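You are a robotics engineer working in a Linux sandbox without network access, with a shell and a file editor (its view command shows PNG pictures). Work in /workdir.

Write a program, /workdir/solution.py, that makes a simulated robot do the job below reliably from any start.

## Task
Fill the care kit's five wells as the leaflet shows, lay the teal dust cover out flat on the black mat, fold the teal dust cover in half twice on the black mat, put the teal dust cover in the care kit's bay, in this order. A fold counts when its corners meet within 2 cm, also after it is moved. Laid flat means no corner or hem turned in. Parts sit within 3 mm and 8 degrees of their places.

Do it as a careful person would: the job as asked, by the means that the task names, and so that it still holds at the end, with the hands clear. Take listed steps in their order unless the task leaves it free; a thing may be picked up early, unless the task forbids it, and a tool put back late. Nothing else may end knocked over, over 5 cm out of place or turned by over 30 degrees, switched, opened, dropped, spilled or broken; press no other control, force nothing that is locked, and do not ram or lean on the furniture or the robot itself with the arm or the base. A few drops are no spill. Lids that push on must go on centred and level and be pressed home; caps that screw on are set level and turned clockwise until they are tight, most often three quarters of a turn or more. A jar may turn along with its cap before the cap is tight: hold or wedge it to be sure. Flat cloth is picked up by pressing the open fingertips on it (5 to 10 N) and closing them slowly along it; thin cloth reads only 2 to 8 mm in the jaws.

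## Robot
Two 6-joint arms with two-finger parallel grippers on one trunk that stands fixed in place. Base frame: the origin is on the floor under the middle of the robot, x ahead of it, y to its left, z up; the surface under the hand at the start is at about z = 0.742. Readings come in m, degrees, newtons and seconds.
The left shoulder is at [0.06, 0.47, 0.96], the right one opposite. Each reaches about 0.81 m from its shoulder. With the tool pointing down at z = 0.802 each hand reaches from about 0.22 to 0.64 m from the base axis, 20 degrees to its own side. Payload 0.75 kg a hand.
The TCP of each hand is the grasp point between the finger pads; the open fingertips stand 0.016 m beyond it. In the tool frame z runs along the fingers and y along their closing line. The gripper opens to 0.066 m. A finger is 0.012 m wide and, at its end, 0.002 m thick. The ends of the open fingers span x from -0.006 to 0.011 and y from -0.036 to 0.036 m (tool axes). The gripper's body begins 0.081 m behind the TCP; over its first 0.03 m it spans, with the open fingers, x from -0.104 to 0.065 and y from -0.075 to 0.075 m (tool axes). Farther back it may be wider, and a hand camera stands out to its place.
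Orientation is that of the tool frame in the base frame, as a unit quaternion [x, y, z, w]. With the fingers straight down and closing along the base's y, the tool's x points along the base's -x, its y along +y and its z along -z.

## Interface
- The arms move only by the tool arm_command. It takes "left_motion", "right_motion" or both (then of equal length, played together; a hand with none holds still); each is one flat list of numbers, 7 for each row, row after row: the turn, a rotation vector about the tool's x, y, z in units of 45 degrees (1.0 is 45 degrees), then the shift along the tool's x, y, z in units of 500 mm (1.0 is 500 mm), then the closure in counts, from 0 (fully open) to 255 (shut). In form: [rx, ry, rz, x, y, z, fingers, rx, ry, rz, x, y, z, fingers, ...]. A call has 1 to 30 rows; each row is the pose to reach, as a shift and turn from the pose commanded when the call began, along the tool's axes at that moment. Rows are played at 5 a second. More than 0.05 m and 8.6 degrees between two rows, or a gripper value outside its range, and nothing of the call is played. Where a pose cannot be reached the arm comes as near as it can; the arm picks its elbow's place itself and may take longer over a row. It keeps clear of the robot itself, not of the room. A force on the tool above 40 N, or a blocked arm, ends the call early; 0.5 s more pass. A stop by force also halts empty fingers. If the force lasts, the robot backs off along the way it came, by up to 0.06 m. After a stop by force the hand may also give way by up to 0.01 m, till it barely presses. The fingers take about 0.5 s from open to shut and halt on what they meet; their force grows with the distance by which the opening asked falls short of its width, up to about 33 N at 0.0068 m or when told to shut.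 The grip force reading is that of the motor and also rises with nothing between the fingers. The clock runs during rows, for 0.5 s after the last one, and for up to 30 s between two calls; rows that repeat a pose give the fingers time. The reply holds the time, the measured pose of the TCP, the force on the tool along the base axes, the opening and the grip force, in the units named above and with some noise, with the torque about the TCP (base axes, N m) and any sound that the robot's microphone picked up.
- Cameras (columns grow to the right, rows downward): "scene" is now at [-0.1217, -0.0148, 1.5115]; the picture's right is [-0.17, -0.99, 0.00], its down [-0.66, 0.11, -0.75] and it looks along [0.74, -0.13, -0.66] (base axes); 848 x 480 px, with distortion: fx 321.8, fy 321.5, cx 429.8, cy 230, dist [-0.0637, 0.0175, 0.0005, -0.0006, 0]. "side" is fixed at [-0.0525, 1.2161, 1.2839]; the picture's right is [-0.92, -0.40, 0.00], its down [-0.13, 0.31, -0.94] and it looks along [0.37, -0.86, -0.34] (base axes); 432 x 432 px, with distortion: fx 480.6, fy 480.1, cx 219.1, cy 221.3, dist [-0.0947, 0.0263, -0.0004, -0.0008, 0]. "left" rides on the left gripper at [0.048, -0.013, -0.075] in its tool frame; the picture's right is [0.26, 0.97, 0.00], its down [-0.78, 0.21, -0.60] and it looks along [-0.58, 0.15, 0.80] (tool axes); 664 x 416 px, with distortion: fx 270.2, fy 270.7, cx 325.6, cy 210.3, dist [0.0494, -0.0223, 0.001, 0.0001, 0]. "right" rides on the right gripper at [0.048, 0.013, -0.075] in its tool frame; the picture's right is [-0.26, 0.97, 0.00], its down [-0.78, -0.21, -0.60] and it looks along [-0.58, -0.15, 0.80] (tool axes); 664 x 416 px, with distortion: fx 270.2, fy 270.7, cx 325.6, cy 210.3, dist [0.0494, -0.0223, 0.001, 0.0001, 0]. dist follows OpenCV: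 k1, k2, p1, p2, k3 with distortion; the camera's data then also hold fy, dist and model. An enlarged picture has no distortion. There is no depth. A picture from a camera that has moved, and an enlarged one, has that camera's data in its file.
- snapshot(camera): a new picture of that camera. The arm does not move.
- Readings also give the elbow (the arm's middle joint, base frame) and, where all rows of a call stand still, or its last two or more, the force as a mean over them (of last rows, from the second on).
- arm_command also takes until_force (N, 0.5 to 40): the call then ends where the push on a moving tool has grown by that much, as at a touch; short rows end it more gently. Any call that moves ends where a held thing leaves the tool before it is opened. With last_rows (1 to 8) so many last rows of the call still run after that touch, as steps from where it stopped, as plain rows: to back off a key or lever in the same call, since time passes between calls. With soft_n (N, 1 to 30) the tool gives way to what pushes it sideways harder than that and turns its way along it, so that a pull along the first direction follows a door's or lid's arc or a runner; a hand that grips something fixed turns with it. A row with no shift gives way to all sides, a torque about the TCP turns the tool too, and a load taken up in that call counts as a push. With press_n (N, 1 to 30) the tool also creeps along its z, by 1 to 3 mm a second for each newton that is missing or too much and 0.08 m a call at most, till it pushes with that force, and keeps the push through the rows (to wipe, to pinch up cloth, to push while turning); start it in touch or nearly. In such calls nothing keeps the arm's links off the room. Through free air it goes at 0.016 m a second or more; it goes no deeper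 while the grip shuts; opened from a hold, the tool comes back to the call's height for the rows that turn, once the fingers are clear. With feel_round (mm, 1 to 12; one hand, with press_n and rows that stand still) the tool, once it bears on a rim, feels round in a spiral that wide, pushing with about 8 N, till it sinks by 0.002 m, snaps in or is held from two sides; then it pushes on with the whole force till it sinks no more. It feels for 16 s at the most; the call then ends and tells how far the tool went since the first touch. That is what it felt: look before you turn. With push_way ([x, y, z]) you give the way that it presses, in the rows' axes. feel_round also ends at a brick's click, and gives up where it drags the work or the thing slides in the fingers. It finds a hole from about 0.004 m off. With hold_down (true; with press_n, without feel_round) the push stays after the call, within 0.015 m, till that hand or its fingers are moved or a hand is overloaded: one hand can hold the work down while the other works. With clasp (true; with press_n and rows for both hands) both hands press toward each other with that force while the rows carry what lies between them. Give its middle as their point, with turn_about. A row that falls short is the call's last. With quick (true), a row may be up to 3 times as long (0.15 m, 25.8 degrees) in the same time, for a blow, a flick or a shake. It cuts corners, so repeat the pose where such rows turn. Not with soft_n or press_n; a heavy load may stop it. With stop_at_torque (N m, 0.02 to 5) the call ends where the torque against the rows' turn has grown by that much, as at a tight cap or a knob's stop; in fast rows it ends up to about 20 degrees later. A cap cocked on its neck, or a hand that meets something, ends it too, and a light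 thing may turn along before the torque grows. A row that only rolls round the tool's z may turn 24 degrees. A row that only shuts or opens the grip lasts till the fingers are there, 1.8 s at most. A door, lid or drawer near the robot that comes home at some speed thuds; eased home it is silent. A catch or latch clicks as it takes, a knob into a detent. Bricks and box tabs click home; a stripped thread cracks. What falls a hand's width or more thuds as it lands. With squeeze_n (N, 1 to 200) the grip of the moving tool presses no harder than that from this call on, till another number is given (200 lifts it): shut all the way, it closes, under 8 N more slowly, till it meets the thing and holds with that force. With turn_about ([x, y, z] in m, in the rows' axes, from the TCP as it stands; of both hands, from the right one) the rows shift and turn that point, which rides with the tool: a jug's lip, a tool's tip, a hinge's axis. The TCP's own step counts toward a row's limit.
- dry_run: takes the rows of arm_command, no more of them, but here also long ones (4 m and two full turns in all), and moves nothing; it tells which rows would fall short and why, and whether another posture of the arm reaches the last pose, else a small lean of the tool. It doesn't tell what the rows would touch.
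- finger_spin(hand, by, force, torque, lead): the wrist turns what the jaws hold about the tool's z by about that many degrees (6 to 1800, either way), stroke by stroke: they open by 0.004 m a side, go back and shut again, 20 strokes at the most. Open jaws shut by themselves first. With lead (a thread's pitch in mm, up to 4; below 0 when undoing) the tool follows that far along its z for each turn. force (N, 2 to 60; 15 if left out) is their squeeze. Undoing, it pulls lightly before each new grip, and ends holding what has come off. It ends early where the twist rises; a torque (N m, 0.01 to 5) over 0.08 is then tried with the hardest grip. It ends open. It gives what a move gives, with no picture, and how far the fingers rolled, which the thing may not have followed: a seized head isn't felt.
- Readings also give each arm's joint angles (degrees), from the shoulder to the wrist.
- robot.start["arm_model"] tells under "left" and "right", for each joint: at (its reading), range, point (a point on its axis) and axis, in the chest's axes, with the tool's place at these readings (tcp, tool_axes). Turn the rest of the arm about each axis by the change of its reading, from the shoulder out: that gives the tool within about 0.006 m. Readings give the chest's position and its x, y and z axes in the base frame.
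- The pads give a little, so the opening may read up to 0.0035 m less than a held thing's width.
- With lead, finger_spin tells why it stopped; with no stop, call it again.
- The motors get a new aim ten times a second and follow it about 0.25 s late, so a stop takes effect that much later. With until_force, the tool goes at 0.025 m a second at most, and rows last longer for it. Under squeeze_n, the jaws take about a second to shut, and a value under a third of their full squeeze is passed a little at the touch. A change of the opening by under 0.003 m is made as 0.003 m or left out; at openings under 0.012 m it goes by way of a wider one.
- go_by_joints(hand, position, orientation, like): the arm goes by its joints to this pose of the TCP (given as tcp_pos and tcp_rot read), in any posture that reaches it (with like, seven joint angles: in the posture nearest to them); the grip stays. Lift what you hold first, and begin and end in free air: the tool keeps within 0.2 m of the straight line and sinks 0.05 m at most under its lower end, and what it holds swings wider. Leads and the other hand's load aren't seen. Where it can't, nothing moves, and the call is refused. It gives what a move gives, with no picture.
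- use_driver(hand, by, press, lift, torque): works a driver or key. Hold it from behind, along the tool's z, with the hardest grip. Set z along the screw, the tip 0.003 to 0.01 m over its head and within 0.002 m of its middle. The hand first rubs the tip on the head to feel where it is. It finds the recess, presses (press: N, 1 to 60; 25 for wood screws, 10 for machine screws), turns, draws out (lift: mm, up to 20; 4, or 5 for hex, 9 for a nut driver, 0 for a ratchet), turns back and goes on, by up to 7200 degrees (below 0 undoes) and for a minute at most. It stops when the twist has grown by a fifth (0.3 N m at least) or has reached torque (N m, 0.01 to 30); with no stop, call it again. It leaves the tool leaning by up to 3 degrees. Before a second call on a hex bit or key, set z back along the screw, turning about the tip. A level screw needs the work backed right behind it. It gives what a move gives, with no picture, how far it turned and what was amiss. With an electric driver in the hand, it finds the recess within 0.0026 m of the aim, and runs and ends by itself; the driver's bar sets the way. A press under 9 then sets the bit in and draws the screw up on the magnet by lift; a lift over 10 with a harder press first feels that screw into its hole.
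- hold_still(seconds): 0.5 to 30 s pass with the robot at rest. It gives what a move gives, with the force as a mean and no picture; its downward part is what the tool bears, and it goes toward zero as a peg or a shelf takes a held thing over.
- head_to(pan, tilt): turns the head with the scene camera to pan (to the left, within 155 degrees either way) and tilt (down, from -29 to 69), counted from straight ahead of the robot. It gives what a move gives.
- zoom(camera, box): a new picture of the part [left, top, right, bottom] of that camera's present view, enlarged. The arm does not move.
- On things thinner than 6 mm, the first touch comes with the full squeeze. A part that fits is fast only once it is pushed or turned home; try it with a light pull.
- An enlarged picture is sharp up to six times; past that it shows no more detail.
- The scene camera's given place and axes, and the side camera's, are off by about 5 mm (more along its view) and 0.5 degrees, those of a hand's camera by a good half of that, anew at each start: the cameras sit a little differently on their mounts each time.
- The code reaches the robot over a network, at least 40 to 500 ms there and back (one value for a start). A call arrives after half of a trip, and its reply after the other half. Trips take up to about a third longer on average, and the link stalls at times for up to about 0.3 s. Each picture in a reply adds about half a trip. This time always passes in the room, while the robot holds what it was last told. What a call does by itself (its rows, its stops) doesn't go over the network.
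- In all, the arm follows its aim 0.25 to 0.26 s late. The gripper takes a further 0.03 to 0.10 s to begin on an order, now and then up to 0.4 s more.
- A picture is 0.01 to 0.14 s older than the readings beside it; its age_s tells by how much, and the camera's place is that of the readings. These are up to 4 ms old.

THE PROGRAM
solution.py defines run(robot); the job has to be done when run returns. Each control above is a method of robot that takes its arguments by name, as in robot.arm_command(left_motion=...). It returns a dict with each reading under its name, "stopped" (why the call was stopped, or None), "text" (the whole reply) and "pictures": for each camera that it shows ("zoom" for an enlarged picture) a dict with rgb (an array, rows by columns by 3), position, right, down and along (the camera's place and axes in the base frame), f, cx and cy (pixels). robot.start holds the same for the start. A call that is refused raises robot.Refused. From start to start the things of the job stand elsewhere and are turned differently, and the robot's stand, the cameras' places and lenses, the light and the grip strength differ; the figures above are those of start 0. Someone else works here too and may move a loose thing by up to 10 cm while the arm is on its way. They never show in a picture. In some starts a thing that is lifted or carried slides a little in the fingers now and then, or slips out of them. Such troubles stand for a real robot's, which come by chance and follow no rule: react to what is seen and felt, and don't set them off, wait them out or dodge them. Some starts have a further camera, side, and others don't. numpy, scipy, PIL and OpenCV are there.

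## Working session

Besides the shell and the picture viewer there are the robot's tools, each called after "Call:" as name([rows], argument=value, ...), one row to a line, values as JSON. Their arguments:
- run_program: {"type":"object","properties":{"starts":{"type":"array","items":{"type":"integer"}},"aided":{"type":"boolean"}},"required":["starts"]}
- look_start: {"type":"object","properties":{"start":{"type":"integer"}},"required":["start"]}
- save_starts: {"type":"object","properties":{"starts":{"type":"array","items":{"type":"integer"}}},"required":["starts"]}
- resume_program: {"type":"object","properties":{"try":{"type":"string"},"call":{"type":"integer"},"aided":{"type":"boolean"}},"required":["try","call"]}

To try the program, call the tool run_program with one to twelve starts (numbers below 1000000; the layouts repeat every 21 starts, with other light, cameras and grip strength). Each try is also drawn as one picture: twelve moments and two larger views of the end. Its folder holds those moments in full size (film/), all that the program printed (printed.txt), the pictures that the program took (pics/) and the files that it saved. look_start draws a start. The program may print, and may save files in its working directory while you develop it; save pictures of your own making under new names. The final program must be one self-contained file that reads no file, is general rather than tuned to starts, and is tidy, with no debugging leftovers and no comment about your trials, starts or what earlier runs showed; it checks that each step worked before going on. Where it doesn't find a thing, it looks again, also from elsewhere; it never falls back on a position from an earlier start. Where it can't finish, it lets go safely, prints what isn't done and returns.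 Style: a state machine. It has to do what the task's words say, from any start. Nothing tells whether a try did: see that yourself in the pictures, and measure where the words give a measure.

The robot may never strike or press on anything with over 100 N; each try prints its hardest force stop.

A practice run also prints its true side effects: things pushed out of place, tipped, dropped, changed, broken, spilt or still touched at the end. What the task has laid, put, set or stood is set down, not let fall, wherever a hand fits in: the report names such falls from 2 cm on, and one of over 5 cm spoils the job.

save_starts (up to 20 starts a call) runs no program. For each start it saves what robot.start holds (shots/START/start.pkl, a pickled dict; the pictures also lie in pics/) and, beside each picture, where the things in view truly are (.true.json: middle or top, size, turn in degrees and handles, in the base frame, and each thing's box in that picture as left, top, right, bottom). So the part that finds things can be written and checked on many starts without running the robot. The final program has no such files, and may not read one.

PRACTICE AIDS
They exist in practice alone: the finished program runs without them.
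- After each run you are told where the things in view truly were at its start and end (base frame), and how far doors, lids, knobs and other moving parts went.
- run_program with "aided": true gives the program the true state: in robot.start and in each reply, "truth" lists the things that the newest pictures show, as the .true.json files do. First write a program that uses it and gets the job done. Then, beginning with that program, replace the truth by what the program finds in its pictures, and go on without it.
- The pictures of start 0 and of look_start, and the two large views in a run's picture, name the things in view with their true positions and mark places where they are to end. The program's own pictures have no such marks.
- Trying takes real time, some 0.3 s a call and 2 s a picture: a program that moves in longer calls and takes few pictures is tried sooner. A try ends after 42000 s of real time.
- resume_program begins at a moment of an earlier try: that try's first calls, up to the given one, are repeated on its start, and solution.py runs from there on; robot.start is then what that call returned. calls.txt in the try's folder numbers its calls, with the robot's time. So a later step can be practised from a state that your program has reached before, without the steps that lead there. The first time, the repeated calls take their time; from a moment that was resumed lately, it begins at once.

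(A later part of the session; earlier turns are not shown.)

View /workdir/pics/a.png

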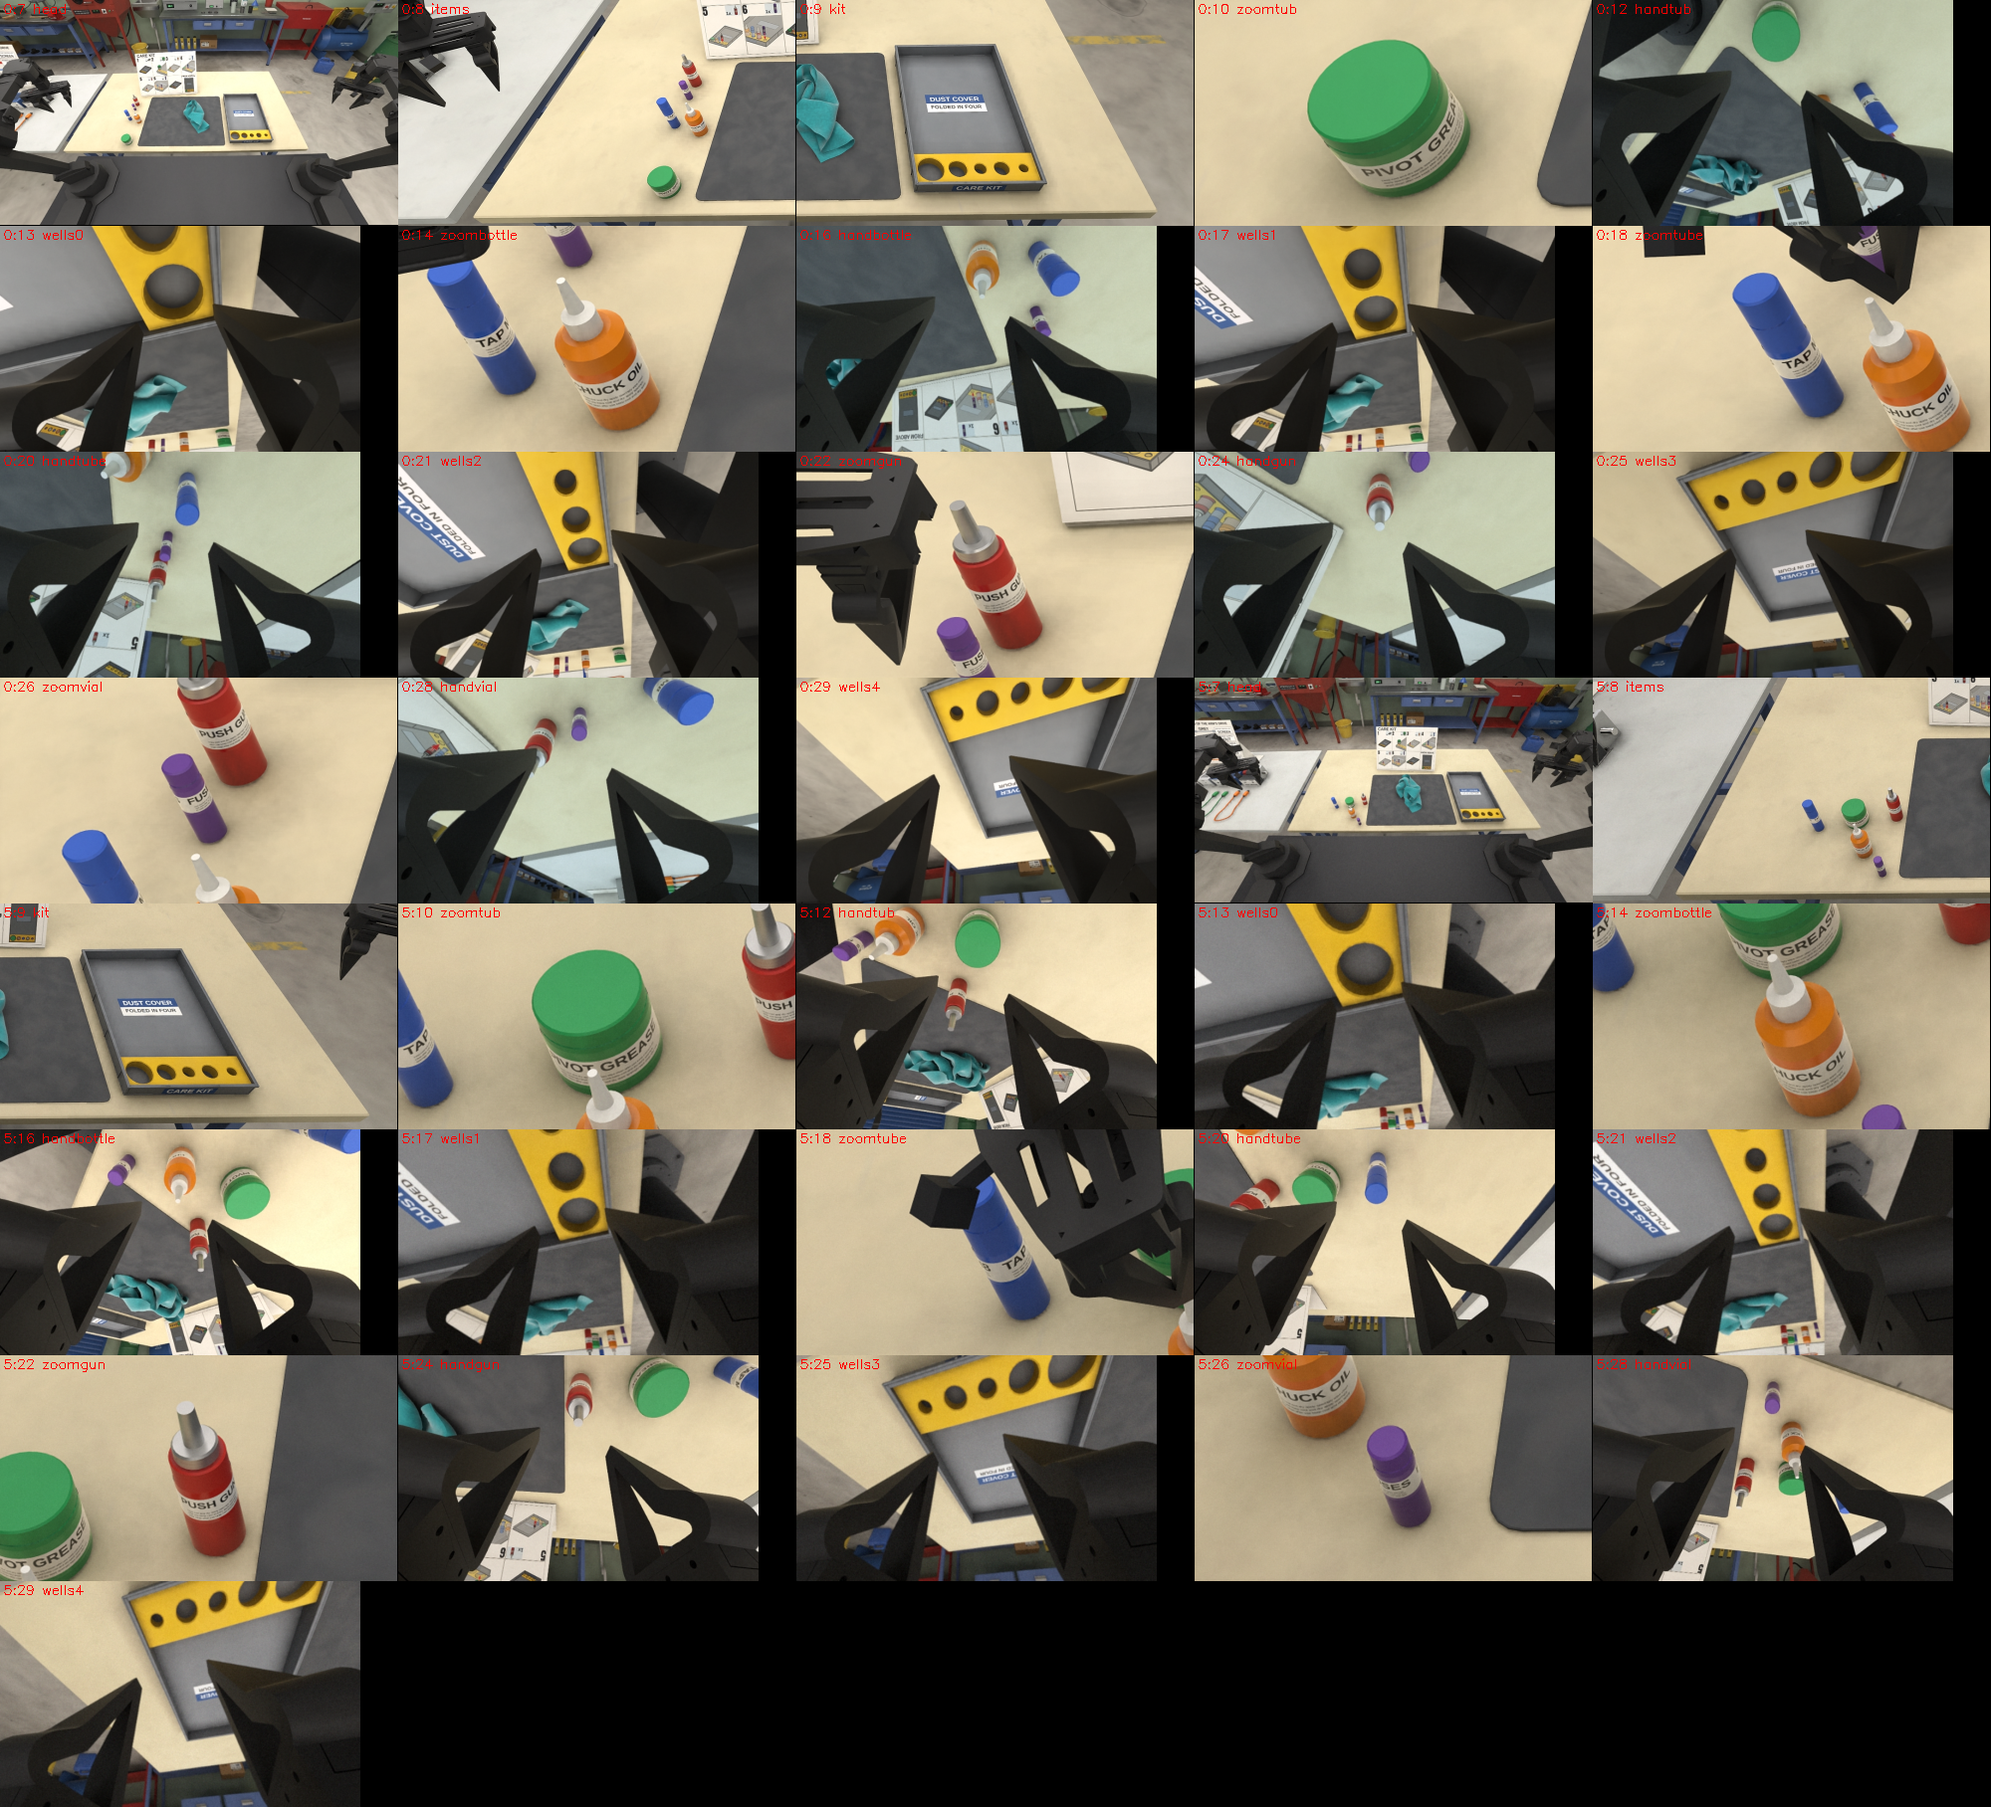

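```bash
cd /workdir/dev; cat p1_base.py p2_arm.py
```

```text
"""Packs a care kit with two arms: five containers into their wells, then the dust cover, spread and folded, into the bay."""
import collections
import copy
import itertools
import math

import cv2
import numpy as np
from scipy import ndimage
from scipy.optimize import least_squares, minimize
from scipy.spatial.transform import Rotation

HANDS = ("left", "right")
SIDE = {"left": 1.0, "right": -1.0}
OTHER = {"left": "right", "right": "left"}
UP = np.array([0.0, 0.0, 1.0])

MAT_Z = 0.742
TABLE_Z = MAT_Z - 0.002
MAT_HALF = np.array([0.2, 0.25])
FULL_OPENING = 0.066
TIP = np.array([0.003, 0.0, 0.016])  # middle of the fingers' ends, in the tool frame


class Trouble(Exception):
    """A step did not work."""


# ---------------------------------------------------------------- geometry

def unit(v):
    v = np.asarray(v, float)
    return v / np.maximum(np.linalg.norm(v, axis=-1, keepdims=True), 1e-12)


def length(v):
    return np.linalg.norm(v, axis=-1)


def rot(vector):
    return cv2.Rodrigues(np.asarray(vector, float))[0]


def rotvec(matrix):
    return Rotation.from_matrix(matrix).as_rotvec()


def cross(a, b):
    return a[..., [1, 2, 0]] * b[..., [2, 0, 1]] - a[..., [2, 0, 1]] * b[..., [1, 2, 0]]


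def at(xy, z):
    """Points of the plane, set at height z."""
    xy = np.asarray(xy, float)[..., :2]
    return np.concatenate([xy, np.broadcast_to(np.asarray(z, float)[..., None], xy.shape[:-1] + (1,))], -1)


def heading(v):
    return math.degrees(math.atan2(v[1], v[0]))


def way(degrees):
    return np.array([math.cos(math.radians(degrees)), math.sin(math.radians(degrees))])


def wrap(degrees, period=360.0):
    return (degrees + period / 2) % period - period / 2


def normal_of(v):
    """The plane vector turned a quarter turn to the left."""
    v = np.asarray(v, float)
    return np.stack([-v[..., 1], v[..., 0]], -1)


def attitude(azimuth, tilt=0.0, bank=0.0):
    """Tool axes: fingers down, swung by tilt toward the azimuth and by bank to its left; jaws close across it."""
    a, t, b = np.radians([azimuth, tilt, bank])
    return rot([0, 0, a]) @ rot([b, 0, 0]) @ rot([0, -t, 0]) @ np.diag([-1.0, 1.0, -1.0])


class Camera:
    """One picture, with its lens and pose."""

    def __init__(self, picture):
        self.rgb = picture["rgb"]
        self.pos = np.array(picture["position"], float)
        u, _, v = np.linalg.svd(np.array([picture["right"], picture["down"], picture["along"]], float).T)
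        self.axes = u @ v
        self.focal = np.array([picture["f"], picture.get("fy", picture["f"])], float)
        self.centre = np.array([picture["cx"], picture["cy"]], float)
        self.lens = np.array(picture.get("dist", np.zeros(5)), float)
        self.size = np.array(self.rgb.shape[1::-1])

    def placed(self, axes, pos):
        other = copy.copy(self)
        other.axes, other.pos = axes, pos
        return other

    def _distort(self, x, y):
        k1, k2, p1, p2, k3 = self.lens
        r2 = np.minimum(x * x + y * y, 3.0)
        gain = 1 + r2 * (k1 + r2 * (k2 + r2 * k3))
        return x * gain + 2 * p1 * x * y + p2 * (r2 + 2 * x * x), y * gain + p1 * (r2 + 2 * y * y) + 2 * p2 * x * y

    def pixel(self, points):
        local = (np.asarray(points, float) - self.pos) @ self.axes
        depth = np.maximum(local[..., 2], 1e-3)
        return np.stack(self._distort(local[..., 0] / depth, local[..., 1] / depth), -1) * self.focal + self.centre

    def local_ray(self, pixels):
        seen = (np.asarray(pixels, float) - self.centre) / self.focal
        x, y = seen[..., 0], seen[..., 1]
        for _ in range(6):
            dx, dy = self._distort(x, y)
            x, y = x + seen[..., 0] - dx, y + seen[..., 1] - dy
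        return unit(np.stack([x, y, np.ones_like(x)], -1))

    def ray(self, pixels):
        return self.local_ray(pixels) @ self.axes.T

    def ground(self, pixels, z):
        ray = self.ray(pixels)
        return self.pos + ray * ((z - self.pos[2]) / ray[..., 2])[..., None]

    def shows(self, points, margin=0.0):
        pixels = self.pixel(points)
        ahead = (np.asarray(points) - self.pos) @ self.axes[:, 2] > 0.02
        return ahead & (pixels >= margin).all(-1) & (pixels <= self.size - 1 - margin).all(-1)

    def light(self):
        """The picture in linear light."""
        return (self.rgb.astype(np.float32) / 255) ** 2.2


def sample(image, pixels, outside=np.nan, order=1):
    return ndimage.map_coordinates(image, [pixels[..., 1], pixels[..., 0]], order=order, cval=outside, output=float)


class Grid:
    """A raster over the table: rows run along x, columns along y."""

    def __init__(self, low, high, cell):
        self.low, self.cell = np.asarray(low, float), cell
        self.shape = tuple(np.ceil((np.asarray(high) - self.low) / cell).astype(int))
        self.xy = self.place(np.stack(np.indices(self.shape), -1))

    def place(self, index):
        return self.low + np.asarray(index, float) * self.cell

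    def index(self, xy):
        return (np.asarray(xy, float)[..., :2] - self.low) / self.cell

    def read(self, image, xy, outside=0.0, order=0):
        return sample(image, np.atleast_2d(self.index(xy))[..., ::-1], outside, order)

    def view(self, camera, z, image=None):
        """The camera's picture (or an image of its size), laid onto the plane at height z."""
        pixels = camera.pixel(at(self.xy, z)).astype(np.float32)
        return cv2.remap(camera.rgb if image is None else image, pixels[..., 0], pixels[..., 1], cv2.INTER_LINEAR)

    def fill(self, polygon):
        mask = np.zeros(self.shape, np.uint8)
        cv2.fillPoly(mask, [np.round(self.index(polygon)[:, ::-1] * 16).astype(np.int32)], 1, shift=4)
        return mask > 0


# ---------------------------------------------------------------- arms

JOINTS = [0, 1, 3, 4, 5, 6]
WRIST_BACK = 0.2  # from the TCP back to the wrist
ELBOW_STRAIGHT = math.radians(11)


class Arm:
    """Kinematics of one arm, as its motors read it and as it truly stands.

    The fit holds: six joint offsets, a turn and a shift of the arm's foot, a turn and a shift of the
    hand camera on its mount, and the flex of elbow and wrist under the arm's weight.
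    """

    FIT_MEAN = np.r_[np.zeros(18), -0.001, -0.002]
    FIT_SPREAD = np.r_[[0.02, 0.01, 0.01, 0.06, 0.02, 0.02], [0.008] * 3, [0.008] * 3, [0.004] * 3, [0.002] * 3,
                       0.0005, 0.001]

    def __init__(self, name, start):
        model, chest = start["arm_model"][name], np.array(start["chest position"], float)
        frame = np.array(start["chest axes"], float).T
        self.name = name
        self.zero = np.radians(np.array(model["at"], float)[JOINTS])
        self.limits = np.radians(np.array(model["range"], float)[JOINTS])
        self.points = np.array(model["point"], float)[JOINTS] @ frame.T + chest
        self.axes = unit(np.array(model["axis"], float)[JOINTS]) @ frame.T
        self.tcp = frame @ model["tcp"] + chest
        self.tool = Rotation.from_matrix(frame @ np.array(model["tool_axes"], float).T).as_matrix()
        self.shoulder = self.points[1]
        self.fit = self.FIT_MEAN.copy()
        self.grip = 0.0
        self.read(start)
        self.aim, self.adrift = self.q.copy(), True

    def read(self, reply):
        rough = np.radians(np.array(reply[self.name + "_joint angles"], float)[JOINTS])
        self.read_pos = np.array(reply[self.name + "_tcp_pos"], float)
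        pos, axes, points, ways = self.chain(rough)
        shift = self.jacobian(pos, points, ways)[:3]
        self.q = rough + shift.T @ np.linalg.solve(shift @ shift.T + 1e-3 * np.eye(3), self.read_pos - pos)
        self.read_axes = self.chain(self.q)[1]
        self.opening = reply[self.name + "_width"]
        self.force = np.array(reply[self.name + "_wrist_force"], float)

    def chain(self, q):
        """Tool pose, joint places and joint axes for the joint angles q."""
        turn, shift = np.eye(3), np.zeros(3)
        points, ways = np.empty((6, 3)), np.empty((6, 3))
        for j in range(6):
            points[j], ways[j] = turn @ self.points[j] + shift, turn @ self.axes[j]
            turn = turn @ rot(self.axes[j] * (q[j] - self.zero[j]))
            shift = points[j] - turn @ self.points[j]
        return turn @ self.tcp + shift, turn @ self.tool, points, ways

    @staticmethod
    def jacobian(pos, points, ways):
        return np.vstack([cross(ways, pos - points).T, ways.T])

    @staticmethod
    def load(pos, points, ways):
        """Rough torque of the arm's own weight on each joint."""
        middles = np.array([points[1] + points[2], points[2] + points[4], points[4] + pos]) / 2
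        carried = np.array([[1, 1, 1], [1, 1, 1], [0, 1, 1], [0, 0, 1], [0, 0, 1], [0, 0, 1]]) * [7.8, 7.8, 8.8]
        lever = carried @ middles - carried.sum(1)[:, None] * points
        return lever[:, 0] * ways[:, 1] - lever[:, 1] * ways[:, 0]

    def true_chain(self, q, fit=None):
        fit = self.fit if fit is None else fit
        pos, _, points, ways = self.chain(q)
        flex = self.load(pos, points, ways) * [0, 0, fit[18], 0, fit[19], 0]
        pos, axes, points, ways = self.chain(q + fit[:6] + flex)
        turn = rot(fit[6:9])
        shift = self.shoulder + fit[9:12] - turn @ self.shoulder
        return turn @ pos + shift, turn @ axes, points @ turn.T + shift, ways @ turn.T

    @property
    def pose(self):
        return self.true_chain(self.q)[:2]

    @property
    def tip(self):
        pos, axes = self.pose
        return pos + axes @ TIP

    def camera_pose(self, q, mount, fit=None):
        """True pose of the hand camera, whose stated place in the tool frame is mount."""
        fit = self.fit if fit is None else fit
        pos, axes = self.true_chain(q, fit)[:2]
        return axes @ rot(fit[12:15]) @ mount[0], pos + axes @ (mount[1] + fit[15:18])

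    def solve(self, pos, axes, q):
        """Joint readings, near q, at which the tool truly has this pose; None where it is out of reach."""
        q = np.array(q, float)
        for _ in range(25):
            now, now_axes, points, ways = self.true_chain(q)
            error = np.r_[pos - now, cv2.Rodrigues(axes @ now_axes.T)[0].ravel()]
            if abs(error).max() < 5e-5:
                free = (q > self.limits[:, 0] + 0.05).all() and (q < self.limits[:, 1] - 0.05).all()
                return q if free and q[2] > ELBOW_STRAIGHT + 0.15 else None
            jac = self.jacobian(now, points, ways)
            step = np.linalg.solve(jac.T @ jac + 1e-6 * np.eye(6), jac.T @ error)
            q += step * min(1.0, 0.4 / abs(step).max())
        return None

    def stretch(self, pos, axes):
        """Distance from the shoulder to the wrist, with a surcharge for a low wrist; beyond 0.59 it is out of reach."""
        wrist = pos - WRIST_BACK * axes[:, 2] - self.shoulder
        return length(wrist) + 0.27 * max(-wrist[2], 0.0)

    def bearing(self, pos):
        return heading(np.asarray(pos)[:2] - self.shoulder[:2])

    def guess(self, pos, axes):
        """Joint angles near the pose, with the elbow up and the forearm not rolled."""
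        side, wrist = SIDE[self.name], pos - WRIST_BACK * axes[:, 2] - self.shoulder
        bearing = heading(wrist)
        half = math.acos(min(length(wrist) / 0.606, 0.99))
        rise = math.atan2(wrist[2], length(wrist[:2]))
        lift, bend = math.pi / 2 - rise - half - ELBOW_STRAIGHT, 2 * half + ELBOW_STRAIGHT
        tilt = math.atan2(axes[:2, 2] @ way(bearing), -axes[2, 2])
        roll = wrap(heading(axes[:2, 1]) - 90 - bearing)
        return np.array([-side * math.radians(bearing), lift, bend, 0.0, math.pi - lift - bend - tilt,
                         side * math.radians(roll)])

    def posture(self, pos, axes):
        """Joint readings for the pose, or None."""
        if not 0.2 < self.stretch(pos, axes) < 0.6:
            return None
        return self.solve(pos, axes, self.guess(pos, axes))

    def play(self, q):
        """How far each joint sags beyond its aim, and how far friction lets it trail."""
        pos, _, points, ways = self.chain(q)
        load = self.load(pos, points, ways)
        sag = np.array([0, 0.18 * load[1], 0.1 * load[2], 0, 0, 0])
        trail = np.array([0.16, 0.35 + 0.1 * abs(load[1]), 0.45, 0.22, 0.25, 0.25])
        return np.radians(sag), np.radians(trail)


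def tip_pose(tip, axes):
    """The tool pose that puts the fingers' ends at tip."""
    return np.asarray(tip, float) - axes @ TIP, axes


def blend(start, goal, share):
    """The pose part of the way between two poses."""
    return start[0] + (goal[0] - start[0]) * share, start[1] @ rot(rotvec(start[1].T @ goal[1]) * share)


def counts(opening):
    return float(np.clip(255 * (1 - opening / FULL_OPENING), 0, 255))


class Rig:
    """The robot's controls, in true coordinates and with the joints' sag and friction made up for."""

    def __init__(self, robot):
        self.robot = robot
        self.arms = {name: Arm(name, robot.start) for name in HANDS}
        self.stopped = None
        self.head_turn, self.head_shift = np.eye(3), np.zeros(3)
        self.head = None

    def __getitem__(self, name):
        return self.arms[name]

    def note(self, reply):
        for arm in self.arms.values():
            arm.read(reply)
        self.stopped = reply["stopped"]
        return reply

    def wait(self, seconds):
        self.note(self.robot.hold_still(seconds=seconds))

    def jump(self, name, q):
        """Goes to a posture by the joints, in free air; after it the arm's aim is known exactly."""
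        arm = self[name]
        aim = q - arm.play(q)[0]
        pos, axes = arm.chain(aim)[:2]
        like = np.insert(np.degrees(aim), 2, 0.0)
        self.note(self.robot.go_by_joints(hand=name, position=pos.tolist(), like=like.tolist(),
                                          orientation=Rotation.from_matrix(axes).as_quat().tolist()))
        arm.aim, arm.adrift = aim, False

    def send(self, tracks, **options):
        """Plays rows of joint aims and a grip, one list for each hand. False if the robot stopped early."""
        rows = {name: [np.r_[self[name].aim, self[name].grip]] for name in tracks}
        for k in range(len(next(iter(tracks.values())))):
            parts = 1
            for name, track in tracks.items():
                before, after = self[name].chain(rows[name][-1]), self[name].chain(track[k])
                turn = math.degrees(length(rotvec(before[1].T @ after[1])))
                parts = max(parts, math.ceil(length(after[0] - before[0]) / 0.048), math.ceil(turn / 8.3))
            for name, track in tracks.items():
                rows[name] += list(np.linspace(rows[name][-1], track[k], parts + 1)[1:])
        total = len(next(iter(rows.values()))) - 1
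        size = math.ceil(total / math.ceil(total / 30))
        for first in range(1, total + 1, size):
            motions = {}
            for name, track in rows.items():
                arm = self[name]
                origin, frame = arm.chain(arm.aim)[:2]
                motions[name + "_motion"] = flat = []
                for row in track[first:first + size]:
                    pos, axes = arm.chain(row)[:2]
                    flat += np.r_[np.degrees(rotvec(frame.T @ axes)) / 45, (pos - origin) @ frame / 0.5, row[6]].tolist()
            self.note(self.robot.arm_command(**motions, **options))
            for name, track in rows.items():
                arm, last = self[name], track[first:first + size][-1]
                arm.aim, arm.grip = last[:6], last[6]
                if self.stopped:
                    arm.aim, arm.adrift = arm.q - arm.play(arm.q)[0], True
            if self.stopped:
                return False
        return True

    def trace(self, paths, speed, spin, begin=None):
        """Joint readings, row by row, that take each hand along its path of poses; the hands keep in step."""
        postures = {name: [begin[name] if begin else self[name].q] for name in paths}
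        now = {name: self[name].true_chain(postures[name][0])[:2] for name in paths}
        legs = len(next(iter(paths.values())))
        spans = []
        for leg in range(legs):
            span = 1e-6
            for name, path in paths.items():
                start, goal = path[leg - 1] if leg else now[name], path[leg]
                span = max(span, length(goal[0] - start[0]) / speed,
                           math.degrees(length(rotvec(start[1].T @ goal[1]))) / spin)
            spans.append(span)
        times = np.r_[0, np.cumsum(spans)]
        for moment in np.linspace(0, times[-1], max(1, math.ceil(times[-1] / 0.2)) + 1)[1:]:
            leg = min(int(np.searchsorted(times, moment)) - 1, legs - 1)
            for name, path in paths.items():
                pose = blend(path[leg - 1] if leg else now[name], path[leg], (moment - times[leg]) / spans[leg])
                q = self[name].solve(*pose, postures[name][-1])
                if q is None:
                    raise Trouble(f"the {name} hand cannot reach {np.round(pose[0], 3)}")
                postures[name].append(q)
        return postures

    def aims(self, name, postures, opening=None):
        """Rows that lead each joint by as much as it will trail."""
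        arm, rows = self[name], []
        grips = np.linspace(arm.grip, arm.grip if opening is None else counts(opening), len(postures))[1:]
        for before, q, closure in zip(postures, postures[1:], grips):
            sag, trail = arm.play(q)
            rows.append(np.r_[q - sag + trail * np.clip((q - before) / 0.0008, -1, 1), closure])
        return rows

    def move(self, paths, speed=0.18, spin=36.0, opening=None, **options):
        """Takes hands along straight legs through the given true poses. False if the robot stopped early."""
        return self.follow(self.trace(paths, speed, spin), opening, **options)

    def follow(self, postures, opening=None, **options):
        openings = opening if isinstance(opening, dict) else dict.fromkeys(postures, opening)
        return self.send({name: self.aims(name, track, openings[name]) for name, track in postures.items()}, **options)

    def settle(self, goals, within=0.0008, tries=4):
        """Works off what is left between the hands and their goals, in free air."""
        for _ in range(tries):
            tracks = {}
            for name, goal in goals.items():
                arm = self[name]
                q = arm.solve(*goal, arm.q)
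                if q is None or (length(arm.pose[0] - goal[0]) < within and abs(q - arm.q).max() < 0.012):
                    continue
                sag, trail = arm.play(arm.q)
                error = q - arm.q
                lead = (arm.aim + sag - arm.q) * np.sign(error)
                lead = np.where(lead > 0.5 * trail, np.minimum(lead, 2 * trail), 0.85 * trail)
                aim = np.where(abs(error) > 0.0006, q - sag + lead * np.sign(error), arm.aim)
                tracks[name] = [np.r_[aim, arm.grip]]
            if not tracks or not self.send(tracks):
                return

    def jaws(self, names, opening, rows=1, **options):
        """Changes the opening over so many rows while the arms hold their aims."""
        tracks = {name: [np.r_[self[name].aim, closure]
                         for closure in np.linspace(self[name].grip, counts(opening), rows + 1)[1:]] for name in names}
        return self.send(tracks, **options)

    def turn_head(self, pan, tilt):
        self.note(self.robot.head_to(pan=pan, tilt=tilt))
        self.wait(0.5)

    def _true_camera(self, name, picture):
        camera = Camera(picture)
        if name == "scene":
            return camera.placed(camera.axes @ self.head_turn, camera.pos + camera.axes @ self.head_shift)
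        arm = self[name]
        camera.mount = arm.read_axes.T @ camera.axes, (camera.pos - arm.read_pos) @ arm.read_axes
        camera.q, camera.opening = arm.q, arm.opening
        camera.axes, camera.pos = arm.camera_pose(arm.q, camera.mount)
        return camera

    def look(self, name):
        camera = self._true_camera(name, self.robot.snapshot(camera=name)["pictures"][name])
        if name == "scene":
            self.head = camera
        return camera

    def enlarge(self, points, margin=6):
        """An enlarged picture from the head camera that holds all these points."""
        pixels = self.head.pixel(points)
        low = np.clip(pixels.min(0) - margin, 0, self.head.size - 21)
        high = np.clip(pixels.max(0) + margin, low + 20, self.head.size - 1)
        reply = self.robot.zoom(camera="scene", box=[int(v) for v in (*low, *high)])
        return self._true_camera("scene", reply["pictures"]["zoom"])
```

```bash
cd /workdir/dev; cat p3_survey.py p4_plan.py devkit.py
```

```text
# ---------------------------------------------------------------- the mat, and calibration against it

class Mat:
    """The black mat: its middle and turn fix the frame in which all else is measured."""

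    def __init__(self, centre, turn):
        self.centre, self.turn = np.array(centre, float), turn
        self.axes = np.array([way(turn), way(turn + 90)])

    def place(self, local):
        return self.centre + np.asarray(local, float) @ self.axes

    def local(self, xy):
        return (np.asarray(xy, float)[..., :2] - self.centre) @ self.axes.T

    def outline(self, grow=0.0):
        return self.place((MAT_HALF + grow) * [[-1, -1], [1, -1], [1, 1], [-1, 1]])

    def rim(self, step=0.012):
        """Points along the straight parts of the edges, and the outward way at each."""
        points, outward = [], []
        for axis, sign in itertools.product((0, 1), (-1, 1)):
            reach = MAT_HALF[1 - axis] - 0.025
            for along in np.arange(-reach, reach, step):
                points.append(np.roll([sign * MAT_HALF[axis], along], axis))
                outward.append(np.roll([sign, 0], axis))
        return at(self.place(points), MAT_Z), at(np.array(outward) @ self.axes, 0.0)


def finger_shade(camera, margin=0.004):
    """Mask of the pixels of a hand camera's picture that its own fingers may cover."""
    arm_axes = camera.axes @ camera.mount[0].T
    arm_pos = camera.pos - arm_axes @ camera.mount[1]
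    mask = np.zeros(camera.rgb.shape[:2], np.uint8)
    for side in (-1, 1):
        for near, far in zip(np.linspace(0.016 + margin, -0.055, 9), np.linspace(0.016 + margin, -0.055, 9)[1:]):
            corners = [[0.003 + sx * (0.006 + margin + 0.25 * (0.016 - z)),
                        side * (camera.opening / 2 + (0.003 + margin + 0.45 * (0.016 - z) if outer else -margin)), z]
                       for z in (near, far) for sx in (-1, 1) for outer in (0, 1)]
            pixels = np.clip(camera.pixel(arm_pos + np.array(corners) @ arm_axes.T), -2000, 2000)
            cv2.fillConvexPoly(mask, cv2.convexHull(pixels.astype(np.int32)), 1)
    return mask > 0


def brightness(camera):
    """The picture's brightness, as a share of the table's; pixels behind the fingers are NaN."""
    value = cv2.GaussianBlur(camera.light().mean(2), (0, 0), 0.6)
    if hasattr(camera, "mount"):
        value[finger_shade(camera)] = np.nan
    return value / np.nanpercentile(value, 95)


def find_rim(camera, value, points, outward, reach):
    """Where the step from dark mat to light table lies near each rim point: (point numbers, pixels)."""
    pixels = camera.pixel(points)
    across = unit(normal_of(camera.pixel(points + 0.001 * cross(outward, UP)) - pixels))
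    across *= np.sign(((camera.pixel(points + 0.001 * outward) - pixels) * across).sum(1))[:, None]
    steps = np.arange(-reach - 3, reach + 3.01, 0.5)
    profiles = sample(value, pixels[:, None] + steps[:, None] * across[:, None])
    inside, outside = profiles[:, :-12], profiles[:, 12:]
    with np.errstate(invalid="ignore"):
        rise = np.where((inside < 0.3) & (outside > 0.4) & (outside > 3 * inside), outside - inside, 0.0)
    numbers, found = [], []
    for i in np.flatnonzero((rise.max(1) > 0) & camera.shows(points, -reach)):
        k = int(np.argmax(rise[i] > 0.8 * rise[i].max()))
        k += int(np.argmax(rise[i, k:k + 6]))
        part = profiles[i, k:k + 13]
        if np.isnan(part).any():
            continue
        middle = (part[0] + part[-1]) / 2
        j = int(np.argmax(part > middle))
        numbers.append(i)
        found.append(pixels[i] + across[i] * (steps[k + j - 1] + 0.5 * (middle - part[j - 1]) / (part[j] - part[j - 1])))
    return np.array(numbers, int), np.array(found).reshape(-1, 2)


def rim_misfit(axes, pos, points, outward, rays):
    """Angles by which the rays, given in the camera's axes, miss the mat's edges."""
    faces_camera = ((pos - points) * outward).sum(1) > 0
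    edge = points - np.outer(faces_camera, UP) * (MAT_Z - TABLE_Z)
    return (unit(cross(edge - pos, cross(outward, UP))) * (rays @ axes.T)).sum(1)


def find_mat(camera):
    """The dark rectangle of the mat's size with light table all round it, or None."""
    grid = Grid([0.1, -0.9], [1.0, 0.9], 0.004)
    plan = grid.view(camera, MAT_Z, camera.light().mean(2))
    plan = np.clip(plan / np.percentile(plan, 90), 0, 1)
    best = 0.3, None
    for turn in range(-24, 25, 2):
        probe, patch = Mat([0, 0], turn), Grid([-0.3, -0.34], [0.302, 0.342], grid.cell)
        inner = patch.fill(probe.outline(-0.004)) & ~patch.fill(probe.outline(-0.03))
        outer = patch.fill(probe.outline(0.016)) & ~patch.fill(probe.outline(0.004))
        score = cv2.filter2D(plan, -1, (outer / outer.sum() - inner / inner.sum()).astype(np.float32),
                             borderType=cv2.BORDER_CONSTANT)
        if score.max() > best[0]:
            best = score.max(), Mat(grid.place(np.unravel_index(score.argmax(), score.shape)), turn)
    return best[1]


def fit_head(camera, mat):
    """Height, pitch and roll of the head camera and the mat's place, from the mat's edges: (camera, mat) or None."""
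    def state(x):
        return camera.placed(rot([x[0], x[1], 0]) @ camera.axes, camera.pos + x[2] * UP), Mat(x[3:5], x[5])

    def misfit(x):
        seen, guess = state(x)
        points, outward = guess.rim(0.005)
        return rim_misfit(seen.axes, seen.pos, points[numbers], outward[numbers], rays) * camera.focal[0]

    value, x = brightness(camera), np.r_[0, 0, 0, mat.centre, mat.turn]
    for reach, scale in ((30, 3.0), (8, 1.0), (3, 0.3)):
        seen, guess = state(x)
        numbers, pixels = find_rim(seen, value, *guess.rim(0.005), reach)
        if len(numbers) < 180:
            return None
        rays = camera.local_ray(pixels)
        result = least_squares(misfit, x, loss="cauchy", f_scale=scale, x_scale=[0.01] * 5 + [1])
        x = result.x
    return state(x) if np.median(abs(result.fun)) < 0.4 and abs(x[2]) < 0.03 else None


def lookouts(arm, mat, count, seed):
    """Varied poses over the mat from which the hand camera sees much of its rim, in a short order."""
    random, points = np.random.default_rng(seed), mat.rim(0.03)[0]
    mount = np.array([[0.26, 0.97, 0], [-0.78, 0.21, -0.6], [-0.58, 0.15, 0.8]]).T
    mount = mount * np.outer([1, SIDE[arm.name], 1], [SIDE[arm.name], 1, 1])
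    options = []
    while len(options) < 12 * count:
        pos = np.array([random.uniform(0.24, 0.46), mat.centre[1] + random.uniform(-0.3, 0.3), random.uniform(0.92, 1.1)])
        axes = attitude(arm.bearing(pos), random.uniform(-12, 35), random.uniform(-22, 22))
        axes = axes @ rot(UP * math.radians(random.uniform(-70, 70)))
        local = (points - pos - axes @ [0.048, 0, -0.075]) @ axes @ mount
        seen = (abs(local[:, 0]) < 1.1 * local[:, 2]) & (local[:, 1] > -0.72 * local[:, 2]) & (local[:, 1] < 0.3 * local[:, 2])
        if seen.mean() > 0.25 and 0.3 < arm.stretch(pos, axes) < 0.585 and SIDE[arm.name] * pos[1] > -0.1:
            q = arm.posture(pos, axes)
            if q is not None:
                options.append((q, (pos, axes)))
    spread = np.array([q for q, _ in options])
    spread = (spread - spread.mean(0)) / spread.std(0)
    chosen = [int(length(spread).argmax())]
    while len(chosen) < count:
        chosen.append(int(length(spread[:, None] - spread[chosen]).min(1).argmax()))
    tour, q = [], arm.q
    while chosen:
        nearest = min(chosen, key=lambda i: abs(options[i][0] - q).max())
        chosen.remove(nearest)
        q = options[nearest][0]
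        tour.append(options[nearest])
    return tour


def fit_arm(arm, mat, cameras):
    """Sets the arm's fit so that the mat's edges fall right in all these pictures; returns the misfit in pixels."""
    points, outward = mat.rim()
    values = [brightness(camera) for camera in cameras]

    def misfit(fit):
        parts = [rim_misfit(*arm.camera_pose(camera.q, camera.mount, fit), points[numbers], outward[numbers], rays)
                 * camera.focal[0] for camera, numbers, rays in sights]
        return np.concatenate(parts)

    def weighted(fit):
        miss = misfit(fit)
        robust = np.sign(miss) * scale * np.sqrt(np.log1p((miss / scale) ** 2))
        return np.r_[robust, 0.5 * scale * (fit - arm.FIT_MEAN) / arm.FIT_SPREAD]

    fit = arm.FIT_MEAN.copy()
    for reach, scale in ((40, 8.0), (20, 3.0), (8, 1.0), (3, 0.4)):
        sights = []
        for camera, value in zip(cameras, values):
            numbers, pixels = find_rim(camera.placed(*arm.camera_pose(camera.q, camera.mount, fit)), value,
                                       points, outward, reach)
            sights.append((camera, numbers, camera.local_ray(pixels)))
        if sum(len(numbers) for _, numbers, _ in sights) < 20 * len(cameras):
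            return math.inf
        fit = least_squares(weighted, fit, x_scale=arm.FIT_SPREAD, max_nfev=10, ftol=1e-4).x
    arm.fit = fit
    return float(np.percentile(abs(misfit(fit)), 75))


# ---------------------------------------------------------------- keeping clear of things

def box_points(low, high, step=0.025):
    """Points on the faces of a box."""
    axes = [np.linspace(a, b, max(2, round((b - a) / step) + 1)) for a, b in zip(low, high)]
    points = np.stack(np.meshgrid(*axes), -1).reshape(-1, 3)
    return points[(np.isclose(points, low) | np.isclose(points, high)).any(1)]


HAND_BOXES = np.array([[[-0.104, -0.075, -0.13], [0.065, 0.075, -0.081]],  # gripper body
                       [[0.034, -0.028, -0.09], [0.063, 0.028, -0.06]],  # hand camera
                       [[-0.04, -0.04, -0.24], [0.04, 0.04, -0.13]]])  # wrist
BODY_POINTS = np.vstack([box_points(*box) for box in HAND_BOXES])


def finger_points(opening):
    depth = np.array([0.0, 0.008, 0.018, 0.03, 0.045, 0.06, 0.08])
    return np.vstack([np.c_[TIP[0] + sx * (0.006 + 0.2 * depth),
                            sy * (opening / 2 + outer * (0.003 + 0.4 * depth)), TIP[2] - depth]
                      for sx in (-1, 0, 1) for sy in (-1, 1) for outer in (0, 1)])


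class Block:
    """Something that stands on the table: a rounded rectangle in plan, up to a height."""

    def __init__(self, centre, top, radius=0.0, half=(0.0, 0.0), turn=0.0):
        self.centre, self.top, self.radius, self.half = np.array(centre[:2], float), top, radius, np.array(half, float)
        self.axes = np.array([way(turn), way(turn + 90)])

    def aside(self, xy):
        """Distance in plan."""
        return length(np.maximum(abs((xy[..., :2] - self.centre) @ self.axes.T) - self.half, 0)) - self.radius

    def gap(self, points):
        aside, above = self.aside(points), points[..., 2] - self.top
        return np.hypot(np.maximum(aside, 0), np.maximum(above, 0)) + np.minimum(np.maximum(aside, above), 0)


def least_gap(blocks, points):
    return min((float(block.gap(points).min()) for block in blocks), default=1.0)


def hand_gap(pose, opening, blocks):
    """The least distance from the hand to the blocks, and from all of it but the fingers to the mat."""
    body = pose[0] + BODY_POINTS @ pose[1].T
    fingers = pose[0] + finger_points(opening) @ pose[1].T
    return min(body[:, 2].min() - MAT_Z, least_gap(blocks, np.vstack([body, fingers])))


def forearm_gap(arm, q, blocks):
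    points = arm.true_chain(q)[2]
    line = np.linspace(points[2], points[4], 8)
    return min(line[:, 2].min() - MAT_Z, least_gap(blocks, line)) - 0.045


def between_hands(first, second, opening=0.03):
    """The least distance between two hands."""
    if length(first[0] - second[0]) > 0.55:
        return 0.1
    gaps = []
    for one, two in ((first, second), (second, first)):
        local = (one[0] + np.vstack([BODY_POINTS, finger_points(opening)]) @ one[1].T - two[0]) @ two[1]
        for low, high in HAND_BOXES:
            gaps.append(length(np.maximum(np.maximum(low - local, local - high), 0)).min())
    return min(min(gaps), length(first[0] - second[0]) - opening - 0.02)


def leaned(arm, tip, axes, stretch=0.575):
    """The pose with the fingers' ends at tip, its axes swung away from the shoulder just enough to reach there."""
    pivot = at(-normal_of(way(arm.bearing(tip))), 0.0)
    poses = [tip_pose(tip, rot(pivot * math.radians(swing)) @ axes) for swing in range(0, 112, 2)]
    stretches = np.array([arm.stretch(*pose) for pose in poses])
    return poses[int(np.argmax(stretches <= max(stretch, stretches.min())))]


def lifted(arm, pose, z):
    """The pose, raised to at least this height of the fingers' ends."""
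    tip = pose[0] + pose[1] @ TIP
    return leaned(arm, at(tip, z), pose[1], max(0.585, arm.stretch(*pose))) if tip[2] < z else pose


def travel(rig, goals, blocks, opening=None, floor=0.9):
    """Takes empty hands up, across and down to their goal poses."""
    for name in goals:
        arm = rig[name]
        if arm.adrift:
            rig.move({name: [lifted(arm, arm.pose, floor)]})
            rig.jump(name, arm.q)
    best = None
    for height in (floor, floor + 0.07, floor + 0.15):
        try:
            rise = rig.trace({name: [lifted(rig[name], rig[name].pose, height)] for name in goals}, 0.2, 38)
            above = {name: rig[name].posture(*lifted(rig[name], goal, height)) for name, goal in goals.items()}
            if any(q is None for q in above.values()):
                continue
            descent = rig.trace({name: [goal] for name, goal in goals.items()}, 0.18, 38, above)
        except Trouble:
            continue
        rows = 1 + int(max(np.max(abs(above[name] - rise[name][-1]) / np.radians([4.5, 5, 7, 8, 8, 8])) for name in goals))
        across = {name: np.linspace(rise[name][-1], above[name], rows + 1) for name in goals}
        gap = 1.0
        for k in range(0, rows + 1, 2):
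            poses = {name: rig[name].true_chain(across[name][k] if name in goals else rig[name].q)[:2] for name in HANDS}
            gap = min([gap, between_hands(*poses.values())] + [hand_gap(poses[name], 0.05, blocks) for name in goals])
        if best is None or gap > best[0]:
            best = gap, {name: rise[name][:-1] + list(across[name]) + descent[name][1:] for name in goals}
        if gap > 0.025:
            break
    if best is None or best[0] < 0.005:
        raise Trouble("there is no clear way for the hand")
    if not rig.follow(best[1], opening):
        raise Trouble(f"the hand was stopped on its way: {rig.stopped}")


# ================= DEV
import pickle, time, os, json, io, glob
np.set_printoptions(precision=4,suppress=True,linewidth=200)
class Spy:
    def __init__(s,robot): s._r=robot; s.start=robot.start; s.Refused=robot.Refused; s.n=0; s.truth=robot.start.get('truth'); s.t=robot.start.get('t',0); s.last=robot.start
    def __getattr__(s,k):
        f=getattr(s._r,k)
        def g(**kw):
            s.n+=1; r=f(**kw)
            if r.get('truth'): s.truth=r['truth']
            if 't' in r: s.t=r['t']; s.last=r
            if r.get('stopped'): print('   [stopped]',s.n,r['stopped'])
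            for key in r:
                if 'short' in key or 'sound' in key or 'hear' in key: print('   [reply]',s.n,key,r[key])
            return r
        return g
    def thing(s,n):
        for t in s.truth or []:
            if n in t['name']: return t
LOG=[]
def keep(job,cam,tag,**kw):
    d=dict(cam.__dict__); d.update(tag=tag,n=job.rig.robot.n,truth=job.rig.robot.truth,poses={h:(*job.rig[h].pose,job.rig[h].opening) for h in HANDS},**kw)
    with open('log.pkl','ab') as f: pickle.dump(d,f)
    return cam
def start_key(robot):
    s=robot.start['pictures']['scene']; return '%.1f_%.1f_%.1f'%(s['f'],s['cx'],s['cy'])
def ckpt(job,**kw):
    rig=job.rig; spy=rig.robot; rig.robot=None; head=rig.head
    if head is not None: rig.head=copy.copy(head); rig.head.rgb=None
    with open('ckpt_%d.pkl'%spy.n,'wb') as f: pickle.dump(dict(key=np.r_[spy.t,spy.last['left_tcp_pos'],spy.last['right_tcp_pos']],n=spy.n,blob=dumps(job),kw=kw),f)
    rig.robot=spy; rig.head=head
class _P(pickle.Pickler):
    def persistent_id(s,o):
        if isinstance(o,type) and globals().get(o.__name__) is o and o.__module__==Job.__module__: return o.__name__
class _U(pickle.Unpickler):
    def persistent_load(s,n): return globals()[n]
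def dumps(o):
    b=io.BytesIO(); _P(b,protocol=2).dump(o); return b.getvalue()
def loads(b): return _U(io.BytesIO(b)).load()
def resumed(robot):
    st=robot.start; key=np.r_[st['t'],st['left_tcp_pos'],st['right_tcp_pos']]; best=None
    for fn in glob.glob('/workdir/runs/*/ckpt_*.pkl'):
        d=pickle.load(open(fn,'rb')); e=abs(d['key']-key)@np.r_[.01,np.ones(6)]
        if best is None or e<best[0]: best=e,fn,d
    print('resumed from',best[:2]); job=loads(best[2]['blob']); spy=Spy(robot); spy.n=best[2]['n']; job.rig.robot=spy; job.rig.note(dict(st,stopped=None)); job.kw=best[2]['kw']
    return spy,job,job.rig
def use_cal(job,fn):
    d=pickle.load(open(fn,'rb')); rig=job.rig
    for h in HANDS: rig[h].fit=d[h]
    job.mat=Mat(*d['mat']); rig.head_turn,rig.head_shift=d['head']; rig.look('scene')
def quick_setup(robot):
    if robot.start['t']>0: return resumed(robot)
    spy=Spy(robot); job=Job(spy); rig=job.rig; fn='/workdir/dev/cache/cal_%s.pkl'%start_key(robot)
    job.survey()
    if os.path.exists(fn): use_cal(job,fn)
    else:
        job.calibrate(); d={h:rig[h].fit for h in HANDS}; d['mat']=(job.mat.centre,job.mat.turn); d['head']=(rig.head_turn,rig.head_shift)
        pickle.dump(d,open('cal_%s.pkl'%start_key(robot),'wb'))
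    return spy,job,rig
def dev_blocks(job):
    c=job.mat.centre
    return [Block(c+[0,-.395],.774,half=(.188,.12)),Block(c+[-.148,-.39],.842,.02,half=(0,.07)),Block(c+[.33,0.03],.85,half=(.1,.25)),Block(c+[.37,0.03],1.01,half=(.08,.25))]
def own(spy): return np.array(spy.thing('cover')['own_corners'])
def status(rig,h,goal=None,tag=''):
    a=rig[h]; p,R=a.pose
    print('%s n%d t%.1f %s tip'%(tag,rig.robot.n,rig.robot.t,h[0]),a.tip,'' if goal is None else 'err %s %s dq %s'%(((p-goal[0])*1e3).round(1),np.degrees(rotvec(R@goal[1].T)).round(1),np.degrees(a.q-a.solve(*goal,a.q)).round(2)),'F',a.force,'w',a.opening,lean(rig,h))

import builtins
def print(*a,**k):
    with open('out.txt','a') as f: builtins.print(*a,**k,file=f)
def cover(spy):
    t=spy.thing('cover')
    return None if t is None else 'open %.2f top %.3f corners %s'%(t['lies_open'],t['top_z'],t['own_corners'])
_send=Rig.send
def _logged_send(self,tracks,**o):
    ok=_send(self,tracks,**o)
    with open('joints.pkl','ab') as f:
        pickle.dump(dict(n=self.robot.n,ok=ok,moved=list(tracks),**{h:(self[h].aim.copy(),self[h].q.copy(),self[h].force,np.array(self.robot.last[h+'_torque']),self[h].adrift,self[h].jacobian(*[self[h].chain(self[h].q)[i] for i in (0,2,3)]),self[h].load(*[self[h].chain(self[h].q)[i] for i in (0,2,3)])) for h in HANDS}),f)
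    return ok
Rig.send=_logged_send
def variant(tag):
    for k in range(100):
        try: os.mkdir('/workdir/dev/cache/var_%s_%d'%(tag,k)); return k
        except FileExistsError: pass
def lean(rig,h): R=rig[h].pose[1]; return 'bank %.2f tilt %.2f'%(np.degrees(np.arcsin(R[2,1])),np.degrees(np.arcsin(R[2,0])))
def corners_txt(spy):
    t=spy.thing('cover')
    if t is None: return None
    C=np.array(t['own_corners']); return 'open %.2f top %.3f %s sides %s diag %s'%(t['lies_open'],t['top_z'],C.tolist(),length(C-np.roll(C,-1,0)).round(3),length(C[:2]-C[2:]).round(3))
PICS={'hover':False,'down':True,'lift':True}
def hook(kind,*a):
    if kind in('hover','down','shut','lift'):
        rig,P=a
        for h,p in P.items():
            if kind=='hover': print('  PINCH',h,'cost %.2f'%p.cost,p.point,'w %.3f az %.0f tilt %.0f'%(p.opening,p.azimuth,p.tilt),p.layers,p.still)
            else: status(rig,h,None,'  '+kind+' off %s'%((rig[h].pose[0]-p.pose(.035*(kind=='lift'),None if kind=='down' else 0)[0])*1e3).round(1))
            if PICS.get(kind): keep(JOB,rig.look(h),kind+h[0])
    elif kind=='open':
        rig,P=a; print('  opened',corners_txt(rig.robot))
        for h in P: keep(JOB,rig.look(h),kind+h[0])
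    elif kind=='see':
        job,cam,tag=a; keep(job,cam,tag); print('SEE',tag,job.rig.robot.n,corners_txt(job.rig.robot),'area',job.cloth and round(job.cloth.area,4))
    elif kind=='hung':
        job=a[0]; y=job.mat.centre[1]; keep(job,job.rig.enlarge(np.array([[.27,y-.28,1.09],[.27,y+.28,1.09],[.27,y,.74]])),'hung'); print('HUNG',corners_txt(job.rig.robot),[job.rig[h].opening for h in HANDS])
    elif kind=='folded':
        job,goals=a
        for h in goals: status(job.rig,h,None,'  folded goal %s'%goals[h]); keep(job,job.rig.look(h),'folded'+h[0])
        print('  ',corners_txt(job.rig.robot))
    elif kind=='bay':
        job=a[0]; x,y=job.bay; keep(job,job.rig.enlarge(at([[x-.25,y-.16],[x-.25,y+.16],[x+.2,y-.16],[x+.2,y+.16]],MAT_Z)),'bay'); print('BAY',corners_txt(job.rig.robot))
def drive(job,state,limit):
    global JOB; JOB=job; spy=job.rig.robot
    while state and spy.t<limit:
        print('== STATE',state,spy.n,'t %.0f'%spy.t); ckpt(job,state=state)
        try: state=getattr(job,state)()
        except Slip as e: print('SLIP',e); state='recover'
        except Trouble as e: print('TROUBLE',e); state='recover' if state!='recover' else None
    print('== END',state,spy.n,spy.t); ckpt(job,state=state)
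```

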